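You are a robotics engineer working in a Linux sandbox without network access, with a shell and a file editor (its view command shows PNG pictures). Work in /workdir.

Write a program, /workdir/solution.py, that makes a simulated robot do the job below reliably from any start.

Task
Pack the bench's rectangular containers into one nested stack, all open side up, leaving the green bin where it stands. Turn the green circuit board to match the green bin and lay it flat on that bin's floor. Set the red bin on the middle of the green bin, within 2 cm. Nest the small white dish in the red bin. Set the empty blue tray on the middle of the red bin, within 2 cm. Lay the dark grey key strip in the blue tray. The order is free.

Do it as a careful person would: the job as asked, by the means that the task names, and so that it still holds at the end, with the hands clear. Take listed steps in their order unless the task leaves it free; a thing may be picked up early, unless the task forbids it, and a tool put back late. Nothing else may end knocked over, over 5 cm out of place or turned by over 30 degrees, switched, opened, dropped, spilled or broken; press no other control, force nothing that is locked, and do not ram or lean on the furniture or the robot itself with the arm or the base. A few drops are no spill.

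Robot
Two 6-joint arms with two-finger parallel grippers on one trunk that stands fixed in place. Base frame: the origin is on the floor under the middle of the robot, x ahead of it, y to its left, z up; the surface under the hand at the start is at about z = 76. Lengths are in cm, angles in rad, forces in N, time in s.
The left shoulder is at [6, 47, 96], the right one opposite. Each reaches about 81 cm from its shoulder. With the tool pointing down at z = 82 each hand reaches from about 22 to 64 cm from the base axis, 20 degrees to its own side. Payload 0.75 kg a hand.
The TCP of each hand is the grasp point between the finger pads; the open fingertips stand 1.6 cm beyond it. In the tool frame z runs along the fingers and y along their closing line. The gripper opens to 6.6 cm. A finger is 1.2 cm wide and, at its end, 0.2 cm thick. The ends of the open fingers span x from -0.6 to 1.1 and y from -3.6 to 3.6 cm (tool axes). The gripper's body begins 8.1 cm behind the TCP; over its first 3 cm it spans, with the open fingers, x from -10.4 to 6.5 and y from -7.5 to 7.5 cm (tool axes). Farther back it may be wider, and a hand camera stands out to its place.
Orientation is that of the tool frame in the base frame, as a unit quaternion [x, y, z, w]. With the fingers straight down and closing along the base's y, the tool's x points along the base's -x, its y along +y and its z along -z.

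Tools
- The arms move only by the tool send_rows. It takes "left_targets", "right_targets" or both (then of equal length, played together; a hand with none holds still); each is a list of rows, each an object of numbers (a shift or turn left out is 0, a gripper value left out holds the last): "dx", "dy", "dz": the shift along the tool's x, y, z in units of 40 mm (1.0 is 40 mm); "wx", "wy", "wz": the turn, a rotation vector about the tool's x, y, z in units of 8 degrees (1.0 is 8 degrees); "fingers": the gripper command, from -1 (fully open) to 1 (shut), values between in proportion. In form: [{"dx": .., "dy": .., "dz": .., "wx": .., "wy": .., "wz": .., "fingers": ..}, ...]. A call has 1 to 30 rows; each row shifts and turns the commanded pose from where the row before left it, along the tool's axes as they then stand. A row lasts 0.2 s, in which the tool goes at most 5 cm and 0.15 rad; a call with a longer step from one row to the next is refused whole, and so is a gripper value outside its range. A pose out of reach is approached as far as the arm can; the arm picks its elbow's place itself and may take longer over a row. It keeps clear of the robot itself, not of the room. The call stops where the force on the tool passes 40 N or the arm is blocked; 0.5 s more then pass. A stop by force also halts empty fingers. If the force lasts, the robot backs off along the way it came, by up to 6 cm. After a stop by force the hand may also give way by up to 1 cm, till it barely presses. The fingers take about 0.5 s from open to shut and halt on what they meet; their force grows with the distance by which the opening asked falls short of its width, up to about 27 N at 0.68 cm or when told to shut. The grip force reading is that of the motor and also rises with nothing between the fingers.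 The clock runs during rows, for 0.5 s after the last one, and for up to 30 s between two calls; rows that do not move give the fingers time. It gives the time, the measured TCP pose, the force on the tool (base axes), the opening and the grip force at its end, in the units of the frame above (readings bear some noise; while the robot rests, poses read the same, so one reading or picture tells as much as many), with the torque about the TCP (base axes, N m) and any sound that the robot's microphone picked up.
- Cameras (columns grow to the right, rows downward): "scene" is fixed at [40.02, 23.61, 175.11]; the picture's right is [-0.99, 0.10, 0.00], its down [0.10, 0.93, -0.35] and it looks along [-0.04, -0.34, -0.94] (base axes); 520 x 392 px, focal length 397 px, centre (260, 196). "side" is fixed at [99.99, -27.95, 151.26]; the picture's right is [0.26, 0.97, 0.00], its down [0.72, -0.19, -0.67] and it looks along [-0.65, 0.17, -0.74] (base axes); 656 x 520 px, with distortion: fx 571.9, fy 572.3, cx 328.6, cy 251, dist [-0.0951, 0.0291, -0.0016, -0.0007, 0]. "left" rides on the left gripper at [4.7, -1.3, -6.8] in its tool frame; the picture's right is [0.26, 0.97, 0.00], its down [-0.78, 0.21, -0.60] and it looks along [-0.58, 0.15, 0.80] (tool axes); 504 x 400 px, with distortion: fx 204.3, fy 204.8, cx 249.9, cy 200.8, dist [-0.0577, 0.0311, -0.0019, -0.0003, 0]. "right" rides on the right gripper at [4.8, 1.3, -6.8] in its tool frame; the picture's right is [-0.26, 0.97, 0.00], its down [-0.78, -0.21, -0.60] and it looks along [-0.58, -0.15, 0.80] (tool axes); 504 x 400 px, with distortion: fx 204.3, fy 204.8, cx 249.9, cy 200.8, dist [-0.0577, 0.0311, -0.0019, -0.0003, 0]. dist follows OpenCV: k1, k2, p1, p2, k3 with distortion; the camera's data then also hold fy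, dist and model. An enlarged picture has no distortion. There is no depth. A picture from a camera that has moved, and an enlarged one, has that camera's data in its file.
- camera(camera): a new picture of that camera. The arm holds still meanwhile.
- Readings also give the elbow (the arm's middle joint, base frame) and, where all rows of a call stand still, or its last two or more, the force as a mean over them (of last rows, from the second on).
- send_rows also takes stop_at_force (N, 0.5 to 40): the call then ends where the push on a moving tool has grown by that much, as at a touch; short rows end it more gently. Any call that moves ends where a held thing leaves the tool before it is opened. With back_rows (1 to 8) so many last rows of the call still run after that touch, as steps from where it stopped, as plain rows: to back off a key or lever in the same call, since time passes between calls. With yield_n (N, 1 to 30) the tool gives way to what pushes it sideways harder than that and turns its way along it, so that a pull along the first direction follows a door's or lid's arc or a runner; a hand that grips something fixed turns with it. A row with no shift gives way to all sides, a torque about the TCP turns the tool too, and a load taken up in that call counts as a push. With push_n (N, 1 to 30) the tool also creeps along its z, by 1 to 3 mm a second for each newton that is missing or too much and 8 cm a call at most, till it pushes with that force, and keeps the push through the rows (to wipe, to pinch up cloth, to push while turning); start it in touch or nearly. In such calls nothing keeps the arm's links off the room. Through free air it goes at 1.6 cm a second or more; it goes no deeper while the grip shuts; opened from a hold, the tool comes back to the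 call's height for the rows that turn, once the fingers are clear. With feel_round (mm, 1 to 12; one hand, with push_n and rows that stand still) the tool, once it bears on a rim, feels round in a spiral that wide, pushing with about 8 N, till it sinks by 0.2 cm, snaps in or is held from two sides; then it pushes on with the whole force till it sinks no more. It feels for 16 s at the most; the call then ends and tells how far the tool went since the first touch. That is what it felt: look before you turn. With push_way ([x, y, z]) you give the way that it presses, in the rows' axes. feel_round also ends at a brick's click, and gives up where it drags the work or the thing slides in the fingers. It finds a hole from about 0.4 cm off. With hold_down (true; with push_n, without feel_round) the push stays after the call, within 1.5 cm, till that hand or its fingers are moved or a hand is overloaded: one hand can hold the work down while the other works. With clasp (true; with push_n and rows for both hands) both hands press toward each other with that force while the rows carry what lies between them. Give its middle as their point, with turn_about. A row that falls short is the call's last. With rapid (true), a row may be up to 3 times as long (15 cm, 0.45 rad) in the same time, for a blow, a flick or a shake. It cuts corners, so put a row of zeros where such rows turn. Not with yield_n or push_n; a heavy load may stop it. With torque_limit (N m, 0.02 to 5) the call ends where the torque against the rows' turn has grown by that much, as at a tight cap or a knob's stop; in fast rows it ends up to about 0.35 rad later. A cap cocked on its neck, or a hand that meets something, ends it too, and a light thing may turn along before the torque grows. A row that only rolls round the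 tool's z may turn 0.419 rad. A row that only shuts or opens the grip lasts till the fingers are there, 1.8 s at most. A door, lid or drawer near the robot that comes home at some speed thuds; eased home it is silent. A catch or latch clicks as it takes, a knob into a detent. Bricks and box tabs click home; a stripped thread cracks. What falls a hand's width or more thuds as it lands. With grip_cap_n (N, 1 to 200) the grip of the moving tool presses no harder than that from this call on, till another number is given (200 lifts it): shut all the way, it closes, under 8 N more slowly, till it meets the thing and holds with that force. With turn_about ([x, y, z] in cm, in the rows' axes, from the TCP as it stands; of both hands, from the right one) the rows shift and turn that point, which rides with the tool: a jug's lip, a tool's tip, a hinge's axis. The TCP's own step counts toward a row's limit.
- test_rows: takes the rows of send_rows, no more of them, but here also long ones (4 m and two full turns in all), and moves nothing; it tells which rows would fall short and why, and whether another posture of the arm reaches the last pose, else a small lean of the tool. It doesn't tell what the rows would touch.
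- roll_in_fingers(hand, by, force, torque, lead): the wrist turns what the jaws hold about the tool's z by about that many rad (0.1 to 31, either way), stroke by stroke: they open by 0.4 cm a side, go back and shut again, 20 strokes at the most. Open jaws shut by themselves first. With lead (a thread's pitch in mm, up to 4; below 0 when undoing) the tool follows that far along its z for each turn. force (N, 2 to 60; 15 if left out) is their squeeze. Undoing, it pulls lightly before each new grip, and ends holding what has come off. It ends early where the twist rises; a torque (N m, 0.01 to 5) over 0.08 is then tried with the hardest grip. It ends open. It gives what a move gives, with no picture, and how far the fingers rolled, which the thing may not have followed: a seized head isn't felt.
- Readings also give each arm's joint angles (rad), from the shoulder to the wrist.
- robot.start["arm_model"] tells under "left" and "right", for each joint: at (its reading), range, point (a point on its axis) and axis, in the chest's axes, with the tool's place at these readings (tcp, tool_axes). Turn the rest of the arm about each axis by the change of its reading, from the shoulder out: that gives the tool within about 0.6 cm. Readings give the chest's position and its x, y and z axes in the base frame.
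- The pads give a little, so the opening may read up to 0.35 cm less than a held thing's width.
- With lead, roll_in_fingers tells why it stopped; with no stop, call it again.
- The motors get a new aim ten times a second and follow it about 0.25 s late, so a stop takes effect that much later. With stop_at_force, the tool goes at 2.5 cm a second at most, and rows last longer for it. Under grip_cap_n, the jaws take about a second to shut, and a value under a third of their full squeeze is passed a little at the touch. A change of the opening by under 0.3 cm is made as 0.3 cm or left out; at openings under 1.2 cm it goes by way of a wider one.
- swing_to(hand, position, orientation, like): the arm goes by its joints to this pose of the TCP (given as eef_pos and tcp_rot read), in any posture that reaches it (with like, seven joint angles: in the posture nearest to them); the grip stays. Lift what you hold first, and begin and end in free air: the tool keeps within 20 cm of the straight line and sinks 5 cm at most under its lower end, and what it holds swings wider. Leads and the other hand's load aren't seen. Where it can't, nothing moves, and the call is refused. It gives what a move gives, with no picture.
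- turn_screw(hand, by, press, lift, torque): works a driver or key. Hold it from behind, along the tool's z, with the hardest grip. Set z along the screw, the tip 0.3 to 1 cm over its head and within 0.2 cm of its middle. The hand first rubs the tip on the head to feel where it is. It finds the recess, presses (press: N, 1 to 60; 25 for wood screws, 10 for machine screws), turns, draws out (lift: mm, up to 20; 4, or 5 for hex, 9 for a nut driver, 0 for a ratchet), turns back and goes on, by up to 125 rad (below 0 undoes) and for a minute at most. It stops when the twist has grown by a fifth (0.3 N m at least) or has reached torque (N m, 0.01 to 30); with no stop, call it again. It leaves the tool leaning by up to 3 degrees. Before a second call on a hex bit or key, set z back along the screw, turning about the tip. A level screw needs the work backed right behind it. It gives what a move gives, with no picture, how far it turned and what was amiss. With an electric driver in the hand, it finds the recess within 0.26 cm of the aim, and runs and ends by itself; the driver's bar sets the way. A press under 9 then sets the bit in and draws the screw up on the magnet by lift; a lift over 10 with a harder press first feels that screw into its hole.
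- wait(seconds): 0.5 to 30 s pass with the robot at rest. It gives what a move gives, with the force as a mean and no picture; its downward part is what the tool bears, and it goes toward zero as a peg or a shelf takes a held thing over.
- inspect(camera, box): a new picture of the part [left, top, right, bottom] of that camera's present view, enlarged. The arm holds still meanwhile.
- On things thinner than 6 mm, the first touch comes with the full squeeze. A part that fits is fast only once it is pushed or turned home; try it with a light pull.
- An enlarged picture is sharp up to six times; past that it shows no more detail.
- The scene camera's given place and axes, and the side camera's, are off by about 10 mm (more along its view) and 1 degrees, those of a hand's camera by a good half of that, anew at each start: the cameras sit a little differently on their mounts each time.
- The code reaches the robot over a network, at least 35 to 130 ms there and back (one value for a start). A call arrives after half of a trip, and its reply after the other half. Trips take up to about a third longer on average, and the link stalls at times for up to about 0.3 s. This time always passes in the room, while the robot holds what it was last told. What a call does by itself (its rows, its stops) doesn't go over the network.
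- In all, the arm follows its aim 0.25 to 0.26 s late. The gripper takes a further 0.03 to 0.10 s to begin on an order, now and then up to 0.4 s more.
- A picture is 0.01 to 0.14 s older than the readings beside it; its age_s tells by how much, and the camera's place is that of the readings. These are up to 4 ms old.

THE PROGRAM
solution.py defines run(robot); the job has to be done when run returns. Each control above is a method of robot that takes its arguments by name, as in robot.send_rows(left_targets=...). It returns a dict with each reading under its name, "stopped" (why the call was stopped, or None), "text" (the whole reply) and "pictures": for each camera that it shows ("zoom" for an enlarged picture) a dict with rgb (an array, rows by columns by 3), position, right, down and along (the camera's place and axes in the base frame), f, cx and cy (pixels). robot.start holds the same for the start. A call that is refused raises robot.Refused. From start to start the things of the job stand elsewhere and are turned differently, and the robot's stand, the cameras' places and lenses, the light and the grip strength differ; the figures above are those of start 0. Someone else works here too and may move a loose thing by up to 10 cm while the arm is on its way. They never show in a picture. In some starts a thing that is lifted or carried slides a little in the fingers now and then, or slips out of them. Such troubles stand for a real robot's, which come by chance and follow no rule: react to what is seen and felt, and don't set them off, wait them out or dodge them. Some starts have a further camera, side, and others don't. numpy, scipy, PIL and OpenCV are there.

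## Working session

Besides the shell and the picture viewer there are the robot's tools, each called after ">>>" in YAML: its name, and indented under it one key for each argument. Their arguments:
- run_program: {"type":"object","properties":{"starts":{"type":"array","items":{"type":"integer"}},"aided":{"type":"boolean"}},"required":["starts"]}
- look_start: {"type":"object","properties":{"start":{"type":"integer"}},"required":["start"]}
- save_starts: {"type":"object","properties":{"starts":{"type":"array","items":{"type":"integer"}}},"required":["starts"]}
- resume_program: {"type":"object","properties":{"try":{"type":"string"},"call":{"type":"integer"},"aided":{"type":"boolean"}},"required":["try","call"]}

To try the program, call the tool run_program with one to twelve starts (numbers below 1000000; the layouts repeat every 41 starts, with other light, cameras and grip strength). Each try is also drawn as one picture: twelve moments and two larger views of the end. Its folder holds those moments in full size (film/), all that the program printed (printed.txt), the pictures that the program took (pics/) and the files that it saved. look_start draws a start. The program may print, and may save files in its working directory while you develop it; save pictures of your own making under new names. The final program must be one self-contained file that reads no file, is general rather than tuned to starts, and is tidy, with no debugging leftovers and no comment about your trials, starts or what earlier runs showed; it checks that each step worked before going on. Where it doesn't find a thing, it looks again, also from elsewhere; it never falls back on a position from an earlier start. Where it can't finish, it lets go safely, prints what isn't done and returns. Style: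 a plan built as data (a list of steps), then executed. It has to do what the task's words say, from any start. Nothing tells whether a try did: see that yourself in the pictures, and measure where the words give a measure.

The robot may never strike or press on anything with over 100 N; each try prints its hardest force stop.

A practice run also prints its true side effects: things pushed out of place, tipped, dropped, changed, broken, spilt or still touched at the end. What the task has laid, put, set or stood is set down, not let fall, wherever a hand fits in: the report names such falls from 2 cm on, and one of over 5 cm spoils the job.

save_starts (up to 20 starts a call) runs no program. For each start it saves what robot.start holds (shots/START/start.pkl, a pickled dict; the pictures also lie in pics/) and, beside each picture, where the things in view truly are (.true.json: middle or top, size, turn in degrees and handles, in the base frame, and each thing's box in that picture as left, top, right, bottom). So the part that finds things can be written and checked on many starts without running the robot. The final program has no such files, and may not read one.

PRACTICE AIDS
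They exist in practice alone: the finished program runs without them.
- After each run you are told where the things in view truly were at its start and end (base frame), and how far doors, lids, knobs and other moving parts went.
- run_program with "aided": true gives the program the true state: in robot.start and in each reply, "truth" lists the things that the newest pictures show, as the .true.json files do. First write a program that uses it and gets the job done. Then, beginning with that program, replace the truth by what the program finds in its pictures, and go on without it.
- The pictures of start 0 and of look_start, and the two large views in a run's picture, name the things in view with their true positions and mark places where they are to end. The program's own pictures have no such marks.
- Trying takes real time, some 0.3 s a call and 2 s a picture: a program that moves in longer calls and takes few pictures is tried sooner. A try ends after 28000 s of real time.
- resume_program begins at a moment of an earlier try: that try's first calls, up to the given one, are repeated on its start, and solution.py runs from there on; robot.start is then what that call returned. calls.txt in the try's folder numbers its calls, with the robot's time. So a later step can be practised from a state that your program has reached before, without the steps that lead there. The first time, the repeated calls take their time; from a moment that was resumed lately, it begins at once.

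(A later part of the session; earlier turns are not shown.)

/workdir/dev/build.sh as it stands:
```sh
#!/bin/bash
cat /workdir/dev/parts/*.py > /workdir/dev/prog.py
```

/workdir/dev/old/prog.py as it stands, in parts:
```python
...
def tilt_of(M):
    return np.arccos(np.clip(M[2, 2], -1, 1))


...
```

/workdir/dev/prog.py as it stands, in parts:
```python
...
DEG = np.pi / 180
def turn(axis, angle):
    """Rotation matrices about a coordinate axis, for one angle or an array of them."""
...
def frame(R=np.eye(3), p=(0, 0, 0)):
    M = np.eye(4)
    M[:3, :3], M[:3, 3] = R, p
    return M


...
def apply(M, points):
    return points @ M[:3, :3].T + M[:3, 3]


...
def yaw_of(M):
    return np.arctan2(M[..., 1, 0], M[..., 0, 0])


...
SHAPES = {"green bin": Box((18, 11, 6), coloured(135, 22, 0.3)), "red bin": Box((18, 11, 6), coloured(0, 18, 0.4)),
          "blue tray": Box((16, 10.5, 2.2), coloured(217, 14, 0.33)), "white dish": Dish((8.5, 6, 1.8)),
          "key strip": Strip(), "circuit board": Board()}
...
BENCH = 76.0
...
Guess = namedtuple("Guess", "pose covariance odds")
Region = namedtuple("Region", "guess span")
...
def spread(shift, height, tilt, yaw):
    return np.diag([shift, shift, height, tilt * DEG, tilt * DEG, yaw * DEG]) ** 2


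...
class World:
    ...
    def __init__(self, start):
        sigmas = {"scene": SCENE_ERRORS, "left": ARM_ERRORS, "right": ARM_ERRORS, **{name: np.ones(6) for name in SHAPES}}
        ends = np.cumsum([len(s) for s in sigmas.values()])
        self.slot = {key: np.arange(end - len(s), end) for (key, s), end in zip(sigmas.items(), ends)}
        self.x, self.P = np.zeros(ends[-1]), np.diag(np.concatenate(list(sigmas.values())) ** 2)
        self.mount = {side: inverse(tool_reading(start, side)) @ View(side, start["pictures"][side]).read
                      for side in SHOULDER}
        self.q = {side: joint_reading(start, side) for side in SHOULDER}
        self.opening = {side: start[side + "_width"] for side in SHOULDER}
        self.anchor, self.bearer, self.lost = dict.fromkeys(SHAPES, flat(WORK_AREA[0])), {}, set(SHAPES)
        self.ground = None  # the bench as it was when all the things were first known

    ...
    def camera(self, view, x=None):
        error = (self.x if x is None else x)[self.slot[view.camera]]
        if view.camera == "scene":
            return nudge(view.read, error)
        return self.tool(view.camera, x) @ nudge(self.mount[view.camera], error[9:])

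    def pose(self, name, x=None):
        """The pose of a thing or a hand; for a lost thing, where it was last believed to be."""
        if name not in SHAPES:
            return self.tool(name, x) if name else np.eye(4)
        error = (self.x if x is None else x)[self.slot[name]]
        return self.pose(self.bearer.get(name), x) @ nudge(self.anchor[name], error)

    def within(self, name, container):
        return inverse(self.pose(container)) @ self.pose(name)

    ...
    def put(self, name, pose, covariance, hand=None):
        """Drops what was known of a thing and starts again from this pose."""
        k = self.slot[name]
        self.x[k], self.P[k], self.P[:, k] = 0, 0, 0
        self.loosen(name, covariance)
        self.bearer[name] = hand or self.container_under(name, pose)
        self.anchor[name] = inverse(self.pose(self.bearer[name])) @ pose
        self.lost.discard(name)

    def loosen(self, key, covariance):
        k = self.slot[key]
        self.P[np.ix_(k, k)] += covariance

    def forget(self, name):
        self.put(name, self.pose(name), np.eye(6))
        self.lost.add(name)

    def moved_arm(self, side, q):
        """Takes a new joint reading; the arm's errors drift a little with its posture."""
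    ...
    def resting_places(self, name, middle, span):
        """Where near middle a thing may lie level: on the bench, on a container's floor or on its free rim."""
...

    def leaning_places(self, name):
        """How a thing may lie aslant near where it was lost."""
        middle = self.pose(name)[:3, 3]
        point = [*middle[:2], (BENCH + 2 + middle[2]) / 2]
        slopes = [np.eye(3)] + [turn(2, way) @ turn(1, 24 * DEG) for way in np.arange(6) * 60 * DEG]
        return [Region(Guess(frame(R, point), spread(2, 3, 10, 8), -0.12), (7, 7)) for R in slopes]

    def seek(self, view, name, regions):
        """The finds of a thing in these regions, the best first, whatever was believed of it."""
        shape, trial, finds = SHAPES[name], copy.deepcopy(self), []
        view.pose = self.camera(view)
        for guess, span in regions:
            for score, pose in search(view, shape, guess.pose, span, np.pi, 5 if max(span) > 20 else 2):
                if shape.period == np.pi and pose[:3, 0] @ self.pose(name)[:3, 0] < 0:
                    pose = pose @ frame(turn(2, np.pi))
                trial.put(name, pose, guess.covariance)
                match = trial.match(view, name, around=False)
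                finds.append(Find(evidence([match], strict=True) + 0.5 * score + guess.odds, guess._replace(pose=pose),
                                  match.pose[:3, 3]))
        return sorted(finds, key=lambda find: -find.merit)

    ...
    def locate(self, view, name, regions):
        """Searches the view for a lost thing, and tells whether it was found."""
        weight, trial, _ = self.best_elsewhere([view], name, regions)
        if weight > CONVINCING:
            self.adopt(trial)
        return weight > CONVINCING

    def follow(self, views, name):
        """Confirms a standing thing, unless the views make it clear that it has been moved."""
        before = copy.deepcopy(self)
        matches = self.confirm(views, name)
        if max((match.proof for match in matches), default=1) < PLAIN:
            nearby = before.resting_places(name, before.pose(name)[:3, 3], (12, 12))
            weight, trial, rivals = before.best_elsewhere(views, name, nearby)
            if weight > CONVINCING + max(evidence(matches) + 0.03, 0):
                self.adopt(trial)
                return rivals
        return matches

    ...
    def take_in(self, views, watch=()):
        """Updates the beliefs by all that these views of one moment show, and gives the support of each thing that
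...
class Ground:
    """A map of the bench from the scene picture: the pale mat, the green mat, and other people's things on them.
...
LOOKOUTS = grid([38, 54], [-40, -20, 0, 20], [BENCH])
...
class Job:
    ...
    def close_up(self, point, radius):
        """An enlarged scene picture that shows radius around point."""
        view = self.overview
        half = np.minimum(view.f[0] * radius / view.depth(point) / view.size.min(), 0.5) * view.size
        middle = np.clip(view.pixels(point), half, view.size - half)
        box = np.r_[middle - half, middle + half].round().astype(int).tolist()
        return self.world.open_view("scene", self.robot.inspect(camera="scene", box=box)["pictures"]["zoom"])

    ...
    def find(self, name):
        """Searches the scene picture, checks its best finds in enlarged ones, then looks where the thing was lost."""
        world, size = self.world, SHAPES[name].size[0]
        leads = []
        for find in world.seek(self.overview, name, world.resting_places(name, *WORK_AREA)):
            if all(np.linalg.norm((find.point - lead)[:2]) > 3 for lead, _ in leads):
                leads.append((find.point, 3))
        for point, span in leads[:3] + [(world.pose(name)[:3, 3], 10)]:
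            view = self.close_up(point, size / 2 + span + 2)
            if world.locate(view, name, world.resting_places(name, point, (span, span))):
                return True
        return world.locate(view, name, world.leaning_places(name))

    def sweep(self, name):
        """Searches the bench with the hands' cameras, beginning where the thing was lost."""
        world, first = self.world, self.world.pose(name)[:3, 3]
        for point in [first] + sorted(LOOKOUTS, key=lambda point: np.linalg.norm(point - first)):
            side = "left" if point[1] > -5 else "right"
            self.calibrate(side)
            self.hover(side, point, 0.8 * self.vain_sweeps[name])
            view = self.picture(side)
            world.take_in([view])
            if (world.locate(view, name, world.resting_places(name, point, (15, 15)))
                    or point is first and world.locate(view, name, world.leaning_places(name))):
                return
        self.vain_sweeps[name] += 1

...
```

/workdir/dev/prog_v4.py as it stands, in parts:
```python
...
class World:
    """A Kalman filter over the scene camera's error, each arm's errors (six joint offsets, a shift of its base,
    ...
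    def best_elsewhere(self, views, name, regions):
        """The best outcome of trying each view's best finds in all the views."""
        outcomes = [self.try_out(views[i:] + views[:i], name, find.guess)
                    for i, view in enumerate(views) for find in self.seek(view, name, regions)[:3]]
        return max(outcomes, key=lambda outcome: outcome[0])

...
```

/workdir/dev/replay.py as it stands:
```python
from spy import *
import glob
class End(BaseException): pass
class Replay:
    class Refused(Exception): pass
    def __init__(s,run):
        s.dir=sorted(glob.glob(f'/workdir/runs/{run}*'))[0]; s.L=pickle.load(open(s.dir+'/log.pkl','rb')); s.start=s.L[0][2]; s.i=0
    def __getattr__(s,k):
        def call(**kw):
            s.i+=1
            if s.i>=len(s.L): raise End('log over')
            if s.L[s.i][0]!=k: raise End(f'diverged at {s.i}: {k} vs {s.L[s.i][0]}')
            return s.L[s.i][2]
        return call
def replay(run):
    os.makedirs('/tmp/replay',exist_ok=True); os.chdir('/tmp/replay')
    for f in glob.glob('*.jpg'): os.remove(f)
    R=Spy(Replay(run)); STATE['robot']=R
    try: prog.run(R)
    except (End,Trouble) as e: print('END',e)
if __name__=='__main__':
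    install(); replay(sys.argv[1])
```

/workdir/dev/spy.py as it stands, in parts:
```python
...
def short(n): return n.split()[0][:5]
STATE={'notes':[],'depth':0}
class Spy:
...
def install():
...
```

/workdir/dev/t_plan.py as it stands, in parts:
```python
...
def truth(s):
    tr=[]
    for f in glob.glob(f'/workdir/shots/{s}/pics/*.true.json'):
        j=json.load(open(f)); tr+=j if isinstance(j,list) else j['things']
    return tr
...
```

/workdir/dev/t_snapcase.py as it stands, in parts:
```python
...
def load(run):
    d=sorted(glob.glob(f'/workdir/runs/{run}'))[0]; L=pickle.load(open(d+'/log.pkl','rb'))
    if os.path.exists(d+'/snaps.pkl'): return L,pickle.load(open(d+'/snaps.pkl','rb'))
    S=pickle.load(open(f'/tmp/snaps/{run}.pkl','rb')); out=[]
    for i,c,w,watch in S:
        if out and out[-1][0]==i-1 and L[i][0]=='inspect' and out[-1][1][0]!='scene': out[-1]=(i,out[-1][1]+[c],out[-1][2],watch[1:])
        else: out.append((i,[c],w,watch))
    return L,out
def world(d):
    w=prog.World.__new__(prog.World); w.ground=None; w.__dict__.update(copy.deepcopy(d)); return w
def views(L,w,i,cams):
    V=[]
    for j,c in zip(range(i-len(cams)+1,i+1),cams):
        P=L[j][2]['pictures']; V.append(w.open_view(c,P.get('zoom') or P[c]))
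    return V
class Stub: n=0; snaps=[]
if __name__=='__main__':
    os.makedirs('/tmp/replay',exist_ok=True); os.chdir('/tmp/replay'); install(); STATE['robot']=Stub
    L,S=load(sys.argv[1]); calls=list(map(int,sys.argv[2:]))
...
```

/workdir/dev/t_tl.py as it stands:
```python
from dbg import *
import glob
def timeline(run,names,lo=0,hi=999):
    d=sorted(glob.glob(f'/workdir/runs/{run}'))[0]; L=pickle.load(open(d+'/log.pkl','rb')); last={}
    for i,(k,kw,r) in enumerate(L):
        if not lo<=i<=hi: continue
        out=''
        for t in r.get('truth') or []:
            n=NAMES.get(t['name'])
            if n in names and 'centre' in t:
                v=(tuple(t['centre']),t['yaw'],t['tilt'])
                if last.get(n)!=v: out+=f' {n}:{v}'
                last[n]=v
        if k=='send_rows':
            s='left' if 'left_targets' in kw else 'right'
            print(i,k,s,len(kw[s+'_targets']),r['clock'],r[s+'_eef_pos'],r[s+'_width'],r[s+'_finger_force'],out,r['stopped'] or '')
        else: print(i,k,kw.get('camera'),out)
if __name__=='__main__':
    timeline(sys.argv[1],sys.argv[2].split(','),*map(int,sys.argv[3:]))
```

```bash
cd /workdir && sed -n '/^\[5[0-9]\]/,/^\[14[0-9]\]/p' runs/019_start43/debug.txt | cut -c1-190 | head -70; cd dev; python t_tl.py 019_start43 "circuit board" 60 150 | grep circ | cut -c1-170
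```

```text
[52] s: green v1.0s0.59 | red v1.0s0.63 | blue v1.0s0.75 | white v1.0s0.43 | circu v1.0s0.41 | key v1.0s0.83
[56] r: red v1.0s0.54 | green v0.5s0.49 | blue v0.2s0.81
[56] r: red v0.9s0.35 | green v0.8s0.53 | blue v0.5s0.49 | white v0.3s0.80
calibrated right 5s [ 1.06  0.33 -0.17 -4.55  2.05 -2.97] [ 0.36 -0.03  0.32]
plan the circuit board in the green bin 3.7 right False (0, 0) [ 0.    0.14 -0.99]
[58] r: blue v1.0s0.50 | circu v1.0s0.70 | green v0.5s0.33 | white v0.5s0.57 | red v0.2s0.37 | key v1.0s0.78
[61] r: circu v0.9s0.75 | blue v0.3s0.38 | green v0.2s0.47 | white v0.2s0.65 | key v0.9s0.77
   gripped 0.59 [-0.14 -0.24 -0.48]
[67] r+s: circu v0.8s0.79/v0.3s0.80 d0.4,1 | blue v0.3s0.56 | key v0.9s0.70/v0.4s0.86 | white v0.1s0.72
   held [ 0.12 -0.04  0.14 -0.01  0.02 -0.01] 0.59 True
[68] STOP stopped in row 20 (right hand): the held thing left the tool; the commanded pose is now the measured one
While putting the circuit board in the green bin: the right arm did not finish its move: stopped in row 20 (right hand): the held thing left the tool.
[73] s: green v1.0s0.60 | red v1.0s0.65 | blue v1.0s0.59 | white v1.0s0.41 | key v1.0s0.83
[73] seek circu M0.63@[49.6  -6.25 76.38], M0.55@[49.81 -6.49 78.13], M0.49@[ 58.93 -23.91  75.5 ]
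[74] s: <circu 5r 2s E0.33 v1.0s0.60 @49.6,-6.2,76.4 t0> | found
plan the white dish in the red bin 0.3 right False (6, 0) [ 0.  0. -1.]
[76] r: white v0.9s0.79 | red v0.5s0.66 | blue v0.5s0.29 | circu v0.7s0.14 | green v0.2s0.59 | key v1.0s0.69
[79] r: white v0.8s0.77 | red v0.2s0.57 | key v1.0s0.75
   gripped 0.2 [-0.01  0.02 -0.15]
[83] r+s: white v0.5s0.83/v0.3s0.83 | green v0.4s0.75 | red v0.1s0.50/v0.3s0.60 | key v0.7s0.84
   held [ 0.05 -0.01  0.2  -0.    0.01  0.  ] 0.2 True
[86] r+s: white v0.5s0.84 | green v0.8s0.41 | red v0.6s0.81/v0.5s0.51 | blue v0.3s0.31 | circu v0.2s0.66 | key v0.7s0.77
   held [ 0.04 -0.    0.2  -0.    0.01 -0.  ] 0.2 True
[90] r+s: white v0.5s0.76 | green v0.7s0.44 | red v0.3s0.91/v0.5s0.55 | blue v0.2s0.32 | key v0.4s0.41
   held [ 0.04  0.    0.19 -0.    0.02 -0.  ] 0.2 True
   down 2 True [-0.08  0.02 -0.05]
[98] r: red v0.8s0.81 | white v1.0s0.68 | green v0.4s0.55 | blue v0.3s0.76 | key v0.2s0.70
[100] s: green v1.0s0.58 | red v1.0s0.59 | blue v1.0s0.60 | white v1.0s0.18 | circu v1.0s0.41 | key v1.0s0.83
[101] s: red v0.7s0.43 | white v1.0s0.79 | green v0.3s0.53
plan the circuit board in the green bin 18.4 right [42.  3. 76.] (2, 1) [-0.41  0.   -0.91]
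[103] r: blue v0.9s0.43 | green v0.8s0.54 | <circu 5r 2s E0.03  @52.3,-20.4,76.4 t0> | circu v0.9s0.14 | red v0.2s0.60 | key v0.3s0.79
While putting the circuit board in the green bin: the circuit board is not seen where it was.
[108] s: green v1.0s0.58 | red v1.0s0.65 | blue v1.0s0.60 | white v1.0s0.17 | key v1.0s0.83
[109] s: red v0.7s0.45 | white v1.0s0.80 | green v0.3s0.50
[109] seek circu M0.69@[ 58.83 -23.89  75.5 ], M0.68@[ 58.84 -23.88  75.5 ], M0.63@[49.53 -6.24 76.4 ]
[110] s: <circu 6r 3s E-0.17 v1.0s0.16 @59.2,-23.4,82.0 t0> | not found
[111] s: <circu 5r 2s E0.33 v1.0s0.61 @49.5,-6.2,76.4 t1> | found
plan the circuit board in the green bin 18.8 right [42.  3. 76.] (2, 1) [-0.41  0.   -0.91]
[113] r: blue v0.9s0.45 | green v0.8s0.55 | <circu 5r 2s E0.03  @52.3,-20.4,76.4 t0> | circu v0.9s0.14 | red v0.2s0.58 | white v0.1s0.40 | key v0.3s0.78
While putting the circuit board in the green bin: the circuit board is not seen where it was.
[118] s: green v1.0s0.57 | red v1.0s0.65 | blue v1.0s0.60 | white v1.0s0.17 | key v1.0s0.83
[119] s: red v0.7s0.43 | white v1.0s0.80 | green v0.3s0.48
[119] seek circu M0.69@[ 58.81 -23.87  75.5 ], M0.68@[ 58.83 -23.87  75.5 ], M0.62@[49.53 -6.23 76.39]
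[120] s: <circu 6r 3s E-0.16 v0.8s0.10 @59.1,-23.9,76.0 t0> | not found
[121] s: <circu 5r 2s E0.34 v1.0s0.61 @49.5,-6.2,76.4 t1> | found
plan the circuit board in the green bin 20.3 right [42.  3. 76.] (2, 1) [-0.41  0.   -0.91]
[123] r: blue v0.9s0.45 | green v0.8s0.54 | <circu 5r 2s E0.03  @52.3,-20.7,76.4 t0> | circu v0.9s0.16 | red v0.2s0.59 | white v0.1s0.14 | key v0.3s0.82
While putting the circuit board in the green bin: the circuit board is not seen where it was.
[128] s: green v1.0s0.56 | red v1.0s0.64 | blue v1.0s0.60 | white v1.0s0.17 | key v1.0s0.83
[129] s: red v0.7s0.48 | white v1.0s0.80 | green v0.3s0.45
[129] seek circu M0.69@[ 58.78 -23.86  75.5 ], M0.68@[ 58.78 -23.86  75.5 ], M0.64@[49.54 -6.22 76.39]
[130] s: <circu 6r 3s E-0.17 v0.8s0.09 @59.1,-23.9,76.0 t0> | not found
[131] s: <circu 5r 2s E0.34 v1.0s0.62 @49.5,-6.2,76.4 t1> | found
plan the circuit board in the green bin 20.9 right [42.   4.5 76. ] (2, 0) [-0.41  0.   -0.91]
[134] r: blue v0.6s0.50 | <circu 5r 2s E0.07 v1.0s0.35 @49.5,-6.1,76.5 t1> | circu v1.0s0.34 | green v0.3s0.36 | key v0.9s0.32
[137] r: blue v0.5s0.46 | <circu 5r 2s E0.07 v0.7s0.36 @49.8,-5.5,76.3 t0> | circu v0.8s0.30 | green v0.3s0.18 | key v0.5s0.63
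   gripped 1.67 [ 0.03 -0.01  0.04]
[141] r+s: circu v0.6s0.64m14/v0.8s0.81 d0.4,6 | blue v0.4s0.45/v0.9s0.48 | green v0.2s0.10/v0.5s0.58
60 send_rows right 5 130.2 [40.1, 0.49, 79.51] 2.59 0.2  circuit board:((42.3, 5.1, 76.6), -105.0, 3) 
64 send_rows right 2 133.5 [40.21, 0.87, 78.55] 2.59 0.0  circuit board:((42.4, 5.2, 76.6), -105.0, 2) 
65 send_rows right 3 134.8 [40.28, 0.94, 78.55] 0.59 29.6  circuit board:((42.4, 5.4, 76.7), -105.0, 1) 
68 send_rows right 25 140.8 [50.61, -14.51, 87.47] 0.0 23.4  circuit board:((50.0, -5.7, 78.1), -146.0, 11) stopped in row 20 (right hand): the held thing left the tool; 
139 send_rows right 3 313.7 [44.68, -11.13, 78.74] 1.67 29.9  circuit board:((50.0, -5.4, 78.1), -149.0, 10) 
142 send_rows right 30 321.1 [38.63, -1.49, 85.83] 1.67 30.1  circuit board:((44.5, -7.1, 85.7), 121.0, 11) 
143 send_rows right 30 327.7 [48.09, -1.95, 86.32] 1.67 29.7  circuit board:((43.3, 4.2, 85.5), -69.0, 7) 
144 send_rows right 15 331.2 [42.89, -2.67, 85.4] 1.67 30.2  circuit board:((42.3, 5.2, 85.1), -104.0, 4) 
147 send_rows right 9 334.5 [43.3, -2.93, 78.57] 1.67 30.2  circuit board:((42.6, 5.1, 78.8), -105.0, 1) 
150 send_rows right 6 337.1 [43.79, -2.38, 78.48] 1.67 30.6  circuit board:((43.0, 5.6, 78.9), -105.0, 2) 
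```

```bash
cd /workdir/dev && cp prog.py prog_v5.py && cat > ed.py <<'E'
import glob
def sub(a,b):
    hits=[f for f in glob.glob('/workdir/dev/parts/*.py') if a in open(f).read()]; assert len(hits)==1,(a,hits)
    s=open(hits[0]).read(); assert s.count(a)==1,a; open(hits[0],'w').write(s.replace(a,b))
E
python - <<'E'
from ed import sub
sub('''        self.ground = None  #''','''        self.strayed = set()  # the things that have been lost since they were last in a hand
        self.ground = None  #''')
sub('''        self.lost.discard(name)

''','''        self.lost.discard(name)
        if hand:
            self.strayed.discard(name)

''')
sub('''        self.lost.add(name)
''','''        self.lost.add(name)
        self.strayed.add(name)
''')
s=open('parts/40_world.py').read(); a=s.index('    def leaning_places'); b=s.index('    def seek(')
sub(s[a:b],'''    def places_near(self, name, middle, span):
        """Where near middle a thing may lie; one that has strayed may also lie aslant."""
        regions = self.resting_places(name, middle, (span, span))
        if name in self.strayed:
            point = [*middle[:2], (BENCH + 2 + middle[2]) / 2]
            slopes = [np.eye(3)] + [turn(2, way) @ turn(1, 24 * DEG) for way in np.arange(6) * 60 * DEG]
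            regions += [Region(Guess(frame(R, point), spread(2, 3, 10, 8), -0.12), (min(span, 8),) * 2) for R in slopes]
        return regions

''')
sub("before.resting_places(name, before.pose(name)[:3, 3], (12, 12))","before.places_near(name, before.pose(name)[:3, 3], 12)")
sub('''            view = self.close_up(point, size / 2 + span + 2)
            if world.locate(view, name, world.resting_places(name, point, (span, span))):
                return True
        return world.locate(view, name, world.leaning_places(name))
''','''            if world.locate(self.close_up(point, size / 2 + span + 2), name, world.places_near(name, point, span)):
                return True
        return False
''')
sub('''            if (world.locate(view, name, world.resting_places(name, point, (15, 15)))
                    or point is first and world.locate(view, name, world.leaning_places(name))):
                return
''','''            if world.locate(view, name, world.places_near(name, point, 15)):
                return
''')
sub("        for point in [first] + sorted(LOOKOUTS","        for point in [first] + sorted(LOOKOUTS")
E
./build.sh; sed -i 's/w.ground=None; /w.ground=None; w.strayed=set(); /' t_snapcase.py; cat > /tmp/t43.py <<'E'
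import sys; sys.path.insert(0,'/workdir/dev')
from t_snapcase import *
os.chdir('/tmp/replay'); install(); STATE['robot']=Stub
L,S=load('019_start43'); n='circuit board'
def rep(w):
    M=w.pose(n); print('    centre',apply(M,np.array([0,0,.55])),'tilt %.0f yaw %.0f'%(tilt_of(M)/DEG,yaw_of(M)/DEG),'rel tray',apply(w.within(n,'blue tray'),np.array([0,0,.55])), np.sqrt(np.diag(w.P)[w.slot[n]]))
snap={s[0]:s for s in S}
i,cams,d,watch=snap[73]; w=world(d); w.strayed={n}; w.take_in(views(L,w,i,cams)); Stub.n=74
v=views(L,w,74,['scene'])[0]; w.locate(v,n,w.places_near(n,np.array([49.6,-6.25,76.38]),3)); rep(w)
for k in (76,103): 
    Stub.n=k; w.opening['right']=6.6; w.take_in(views(L,w,k,['right']),[n] if k>100 else []); rep(w)
for k in (103,134,137):
    i,cams,d,watch=snap[k]; w=world(d); w.strayed={n}; Stub.n=k; w.take_in(views(L,w,i,cams),watch); rep(w)
E
export OMP_NUM_THREADS=1; python /tmp/t43.py | cut -c1-220; echo 'true: centre 50.0,-5.7,78.1 tilt 11 yaw -146; tray at 53.7,-4.4'
```

```text
[0] s: green v1.0s0.60 | red v1.0s0.65 | blue v1.0s0.59 | white v1.0s0.41 | key v1.0s0.83
[74] s: <circu 12r 5s E0.33 v1.0s0.60 @49.6,-6.2,76.4 t0> | found
    centre [49.56 -6.22 76.97] tilt 0 yaw -148 rel tray [-3.87 -1.23  0.99] [0.28 0.29 0.22 0.02 0.02 0.01]
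[76] r: white v0.9s0.79 | red v0.5s0.66 | blue v0.5s0.29 | circu v0.7s0.14 | green v0.2s0.58 | key v1.0s0.69
    centre [49.57 -6.22 76.96] tilt 0 yaw -148 rel tray [-3.88 -1.23  0.98] [0.28 0.29 0.22 0.02 0.02 0.01]
[103] r: blue v0.9s0.42 | green v0.7s0.57 | <circu 13r 6s E0.09 v1.0s0.53 @49.7,-6.5,77.4 t11> | circu v0.9s0.14 | red v0.2s0.62 | key v0.3s0.78
    centre [49.56 -6.22 76.96] tilt 0 yaw -148 rel tray [-3.88 -1.23  0.98] [0.28 0.29 0.22 0.02 0.02 0.01]
[103] r: blue v0.9s0.43 | green v0.8s0.54 | <circu 12r 6s E0.09 v1.0s0.53 @49.6,-6.5,77.4 t11> | circu v0.9s0.14 | red v0.2s0.60 | key v0.3s0.79
    centre [49.5  -6.21 76.96] tilt 0 yaw -148 rel tray [-3.87 -1.24  0.96] [0.28 0.29 0.21 0.02 0.02 0.01]
[134] r: blue v0.6s0.50 | <circu 12r 6s E0.22 v1.0s0.65 @49.4,-6.4,77.4 t11> | circu v1.0s0.65 d1.0,11 | green v0.4s0.36 | key v0.9s0.36m8
    centre [49.5  -6.38 77.92] tilt 11 yaw -147 rel tray [-3.88 -1.43  1.93] [0.27 0.28 0.17 0.02 0.01 0.01]
[137] r: blue v0.5s0.46 | <circu 12r 6s E0.20 v0.8s0.70 @49.4,-6.4,77.3 t11> | circu v0.8s0.70 d0.8,9 | green v0.3s0.16 | key v0.5s0.60
    centre [49.49 -6.35 77.84] tilt 11 yaw -147 rel tray [-3.88 -1.39  1.87] [0.27 0.28 0.13 0.02 0.02 0.01]
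true: centre 50.0,-5.7,78.1 tilt 11 yaw -146; tray at 53.7,-4.4
```

```bash
cd /workdir/dev && python - <<'E'
from ed import sub
sub("spread(2, 3, 10, 8), -0.12)","spread(2, 3, 10, 8), -0.06)")
E
./build.sh; export OMP_NUM_THREADS=1; python /tmp/t43.py | cut -c1-220
cat > t_strayed.py <<'E'
"""Re-runs every locate of the given runs with the thing counted as strayed, and compares with the truth."""
from replay import *
import io, contextlib, importlib.util
spec=importlib.util.spec_from_file_location('old',sys.argv[1]); old=importlib.util.module_from_spec(spec); spec.loader.exec_module(old)
for run in sys.argv[2:]:
    R=Spy(Replay(run)); STATE['robot']=R; out=[]; O=old.World.locate; seen=set()
    def locate(w,view,name,regions):
        first=name not in seen and name not in w.bearer
        if not first:
            t=prog.World.__new__(prog.World); t.__dict__.update(copy.deepcopy(w.__dict__)); t.strayed={name}
            if not hasattr(t,'ground'): t.ground=None
            mid=regions[0].guess.pose[:3,3]; span=regions[0].span[0]
            e,tr,M=t.best_elsewhere([view],name,t.places_near(name,mid,span)); P=tr.pose(name)
            e0,t0,_=w.best_elsewhere([view],name,regions); P0=t0.pose(name)
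            T=R.truth.get(name); out.append(f'{run} [{R.n}] {short(name)} old E{e0:.2f} {P0[:3,3]} | new E{e:.2f} {P[:3,3]} t{tilt_of(P)/DEG:.0f} | true {T[:3,3]}')
        return O(w,view,name,regions)
    old.World.locate=locate
    with contextlib.redirect_stdout(io.StringIO()):
        try: old.run(R)
        except End: pass
    old.World.locate=O; print('\n'.join(out),flush=True)
E
(python t_strayed.py prog_v4.py 015_start37 015_start38 015_start31 > /tmp/a.txt 2>&1 & python t_strayed.py prog_v5.py 018_start14 018_start44 018_start7 019_start42 > /tmp/b.txt 2>&1; wait); cat /tmp/a.txt /tmp/b.txt | cut -c1-170
```

```text
[0] s: green v1.0s0.60 | red v1.0s0.65 | blue v1.0s0.59 | white v1.0s0.41 | key v1.0s0.83
[74] s: <circu 12r 5s E0.33 v1.0s0.60 @49.6,-6.2,76.4 t0> | found
    centre [49.56 -6.22 76.97] tilt 0 yaw -148 rel tray [-3.87 -1.23  0.99] [0.28 0.29 0.22 0.02 0.02 0.01]
[76] r: white v0.9s0.79 | red v0.5s0.66 | blue v0.5s0.29 | circu v0.7s0.14 | green v0.2s0.58 | key v1.0s0.69
    centre [49.57 -6.22 76.96] tilt 0 yaw -148 rel tray [-3.88 -1.23  0.98] [0.28 0.29 0.22 0.02 0.02 0.01]
[103] r: blue v0.9s0.42 | green v0.7s0.57 | <circu 13r 7s E0.15 v1.0s0.53 @49.7,-6.5,77.4 t11> | circu v1.0s0.53 d1.0,11 MOVED | red v0.2s0.62 | key v0.3s0.78
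    centre [49.78 -6.4  77.94] tilt 11 yaw -146 rel tray [-3.68 -1.41  1.95] [0.3  0.3  0.16 0.01 0.01 0.01]
[103] r: blue v0.9s0.43 | green v0.8s0.54 | <circu 12r 6s E0.15 v1.0s0.53 @49.6,-6.5,77.4 t11> | circu v1.0s0.53 d1.0,11 MOVED | red v0.2s0.60 | key v0.3s0.79
    centre [49.71 -6.38 77.96] tilt 11 yaw -146 rel tray [-3.67 -1.41  1.95] [0.3  0.3  0.15 0.01 0.01 0.01]
[134] r: blue v0.6s0.50 | <circu 12r 7s E0.28 v1.0s0.65 @49.4,-6.4,77.4 t11> | circu v1.0s0.65 d1.0,11 | green v0.4s0.36 | key v0.9s0.36m8
    centre [49.5  -6.38 77.92] tilt 11 yaw -147 rel tray [-3.88 -1.43  1.93] [0.27 0.28 0.17 0.02 0.01 0.01]
[137] r: blue v0.5s0.46 | <circu 12r 7s E0.26 v0.8s0.70 @49.4,-6.4,77.3 t11> | circu v0.8s0.70 d0.8,9 | green v0.3s0.16 | key v0.5s0.60
    centre [49.49 -6.35 77.84] tilt 11 yaw -147 rel tray [-3.88 -1.39  1.87] [0.27 0.28 0.13 0.02 0.02 0.01]
015_start37 [62] circu old E0.49 [35.61  4.25 75.29] | new E0.49 [35.61  4.25 75.29] t0 | true [36.1  5.1 75.3]
015_start37 [156] white old E-0.18 [53.88 -6.1  76.  ] | new E-0.18 [53.88 -6.1  76.  ] t0 | true [ 43.8 -28.1  82.4]
015_start37 [157] white old E-0.21 [41.93 -9.14 76.54] | new E-0.23 [47.3  -5.97 76.  ] t0 | true [ 43.8 -28.1  82.4]
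015_start37 [158] white old E0.00 [ 44.33 -32.29  76.  ] | new E0.00 [ 44.33 -32.29  76.  ] t0 | true [ 43.8 -28.1  82.4]
015_start37 [159] white old E-0.04 [ 42.65 -30.68  88.08] | new E-0.06 [ 43.75 -30.23  77.37] t24 | true [ 43.8 -28.1  82.4]
015_start37 [159] white old E-0.32 [ 48.17 -36.89  82.1 ] | new E0.00 [ 44.4  -32.29  76.  ] t0 | true [ 43.8 -28.1  82.4]
015_start37 [161] white old E-0.09 [ 54.9  -37.69  76.  ] | new E-0.09 [ 54.9  -37.69  76.  ] t0 | true [ 43.8 -28.1  82.4]
015_start37 [161] white old E-0.22 [ 51.14 -36.18  82.47] | new E-0.18 [ 53.68 -36.48  76.  ] t0 | true [ 43.8 -28.1  82.4]
015_start37 [163] white old E0.14 [ 69.09 -28.68  76.  ] | new E0.14 [ 69.09 -28.68  76.  ] t0 | true [ 43.8 -28.1  82.4]
015_start37 [175] white old E-0.18 [55.11 -9.62 76.53] | new E-0.19 [53.86 -6.1  76.  ] t0 | true [ 43.8 -28.1  82.4]
015_start37 [176] white old E-0.20 [41.92 -9.14 76.53] | new E-0.24 [47.35 -5.96 76.  ] t0 | true [ 43.8 -28.1  82.4]
015_start37 [177] white old E-0.26 [ 30.84 -20.9   76.  ] | new E-0.26 [ 30.84 -20.9   76.  ] t0 | true [ 43.8 -28.1  82.4]
015_start37 [178] white old E0.25 [ 68.25 -28.93  75.98] | new E0.25 [ 68.25 -28.93  75.98] t0 | true [ 43.8 -28.1  82.4]
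015_start37 [216] white old E-0.19 [53.89 -6.05 76.  ] | new E-0.19 [53.89 -6.05 76.  ] t0 | true [ 43.8 -28.1  82.4]
015_start37 [217] white old E-0.21 [41.9  -9.14 76.52] | new E-0.24 [48.58 -5.95 76.  ] t0 | true [ 43.8 -28.1  82.4]
015_start37 [218] white old E-0.20 [42.2  -9.15 76.52] | new E-0.25 [53.05 -6.53 77.73] t24 | true [ 43.8 -28.1  82.4]
015_start37 [219] white old E-0.06 [ 67.99 -28.94  75.98] | new E0.24 [ 73.53 -27.49  80.23] t12 | true [ 43.8 -28.1  82.4]
015_start37 [219] white old E0.19 [ 76.71 -29.95  73.19] | new E0.25 [ 75.43 -28.97  75.97] t0 | true [ 43.8 -28.1  82.4]
015_start38 [60] circu old E0.50 [31.58  1.38 75.52] | new E0.50 [31.58  1.38 75.52] t0 | true [32.8  1.3 75.2]
015_start38 [100] key old E0.59 [ 30.3  -30.49  76.01] | new E0.59 [ 30.3  -30.49  76.01] t0 | true [ 31.8 -30.5  76. ]
015_start31 [29] circu old E0.50 [48.28 22.57 75.29] | new E0.50 [48.28 22.57 75.29] t0 | true [48.  23.  75.3]
018_start14 [126] white old E0.55 [ 46.44 -27.71  76.05] | new E0.55 [ 46.44 -27.71  76.05] t0 | true [ 46.8 -27.3  76. ]
018_start44 [107] white old E0.53 [ 36.15 -40.21  76.05] | new E0.53 [ 36.15 -40.21  76.05] t0 | true [ 36.2 -40.6  76. ]
018_start7 [58] circu old E-0.08 [ 68.88 -13.05  75.5 ] | new E-0.08 [ 68.88 -13.05  75.5 ] t0 | true [39.3 -2.3 75.9]
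018_start7 [59] circu old E-0.07 [ 56.52 -24.    76.41] | new E-0.08 [ 69.05 -14.18  75.5 ] t0 | true [39.3 -2.3 75.9]
018_start7 [60] circu old E-0.03 [ 67.07 -27.11  76.44] | new E-0.16 [ 66.02 -11.27  82.07] t0 | true [39.3 -2.3 75.9]
018_start7 [61] circu old E0.30 [39.56 -1.24 75.43] | new E0.30 [39.56 -1.24 75.43] t0 | true [39.3 -2.3 75.9]
019_start42 [61] circu old E0.43 [34.75 -7.46 75.7 ] | new E0.43 [34.75 -7.46 75.7 ] t0 | true [34.4 -8.8 75.9]
```

```bash
cd /workdir/dev && ./build.sh && grep -n "places_near\|strayed\|leaning_places" prog.py && cat > /tmp/t37.py <<'E'
import sys; sys.path.insert(0,'/workdir/dev')
from t_snapcase import *
L,S=load('015_start37'); n='white dish'; snap={s[0]:s for s in S}
i,cams,d,watch=[s for s in S if s[1]==['scene'] and L[s[0]][0]=='camera' and not s[2]['lost']][0]
w=world(d); v=views(L,w,i,cams)[0]; v.pose=w.camera(v); G=prog.Ground(w,v)
for k,base,cam,pt in ((163,163,'right',[54,-20,76.]),(178,174,'scene',[68.3,-28.9,76.]),(219,215,'scene',[72,-28.9,76.])):
    base=max(b for b in snap if b<=base); w=world(snap[base][2]); w.ground=G; w.forget(n)
    v=views(L,w,k,[cam])[0]; e,t,M=w.best_elsewhere([v],n,w.places_near(n,np.array(pt),15 if cam=='right' else 10))
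    print(k,'evidence %.2f'%e,t.pose(n)[:3,3],'accepted' if e>prog.CONVINCING else 'rejected')
E
export OMP_NUM_THREADS=1; python /tmp/t37.py; head -c 300 ../solution.py
```

```text
563:        self.strayed = set()  # the things that have been lost since they were last in a hand
630:            self.strayed.discard(name)
639:        self.strayed.add(name)
767:    def places_near(self, name, middle, span):
768:        """Where near middle a thing may lie; one that has strayed may also lie aslant."""
770:        if name in self.strayed:
808:            nearby = before.places_near(name, before.pose(name)[:3, 3], 12)
1340:            if world.locate(self.close_up(point, size / 2 + span + 2), name, world.places_near(name, point, span)):
1353:            if world.locate(view, name, world.places_near(name, point, 15)):
163 evidence -0.26 [54.  -6.8 76. ] rejected
178 evidence -0.05 [ 68.26 -28.92  75.98] rejected
219 evidence -0.05 [ 68.25 -28.94  75.98] rejected
import sys; sys.path.insert(0,'/workdir/dev')
from spy import *
import traceback
install()
def run(robot):
    robot=Spy(robot); out=sys.stdout; sys.stdout=open('debug.txt','w',buffering=1)
    try: prog.run(robot)
    except Exception: traceback.print_exc(file=sys.stdout)
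    finally:
        sys.s
```

```bash
cd /workdir/dev && python - <<'E'
import ast,re,collections
src=open('prog.py').read(); tree=ast.parse(src)
words=collections.Counter(re.findall(r'[A-Za-z_]\w*',src))
defs=set()
for n in ast.walk(tree):
    if isinstance(n,(ast.FunctionDef,ast.ClassDef)): defs.add(n.name)
    if isinstance(n,ast.Name) and isinstance(n.ctx,ast.Store): defs.add(n.id)
    if isinstance(n,ast.Attribute) and isinstance(n.ctx,ast.Store): defs.add(n.attr)
    if isinstance(n,ast.alias): defs.add(n.asname or n.name)
print('used once only:',sorted(d for d in defs if words[d]<2))
for f in ast.walk(tree):
    if isinstance(f,ast.FunctionDef):
        st={n.id for n in ast.walk(f) if isinstance(n,ast.Name) and isinstance(n.ctx,ast.Store)}|{a.arg for a in f.args.args}
        ld={n.id for n in ast.walk(f) if isinstance(n,ast.Name) and isinstance(n.ctx,ast.Load)}
        u=st-ld-{'_','self'}
        if u: print('unused in',f.name,u)
E
grep -n "print(\|open(\|truth\|import " prog.py | cut -c1-130; cp prog.py ../solution.py; cp -r parts parts_v6; wc -l ../solution.py
```

```text
used once only: ['__str__']
unused in hides {'eye'}
unused in edges {'eye'}
unused in edges {'eye'}
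unused in edges {'eye'}
8:import copy
9:import itertools
10:from collections import Counter, namedtuple
12:import cv2
13:import numpy as np
14:from scipy.ndimage import distance_transform_edt, label
15:from scipy.spatial.transform import Rotation
329:def footprint(shape, margin):
744:        points = apply(self.pose(name), footprint(SHAPES[name], 0))
1184:        taken = self.clearance(source[None], footprint(SHAPES[name], -0.2))[0] < 0.1
1193:        foot = footprint(shape, 0.5)
1484:            print(f"While setting the {name} aside: {trouble}.")
1500:        heights = apply(at, footprint(SHAPES[step.thing], 0))[:, 2] - step.height
1534:            print(f"While putting {step}: {trouble}.")
1556:                print(f"Between two steps: {trouble}.")
1567:        print(f"Giving up: {trouble}.")
1569:        print("Done:" if job.is_done(step) else "NOT done:", step)
1569 ../solution.py
```

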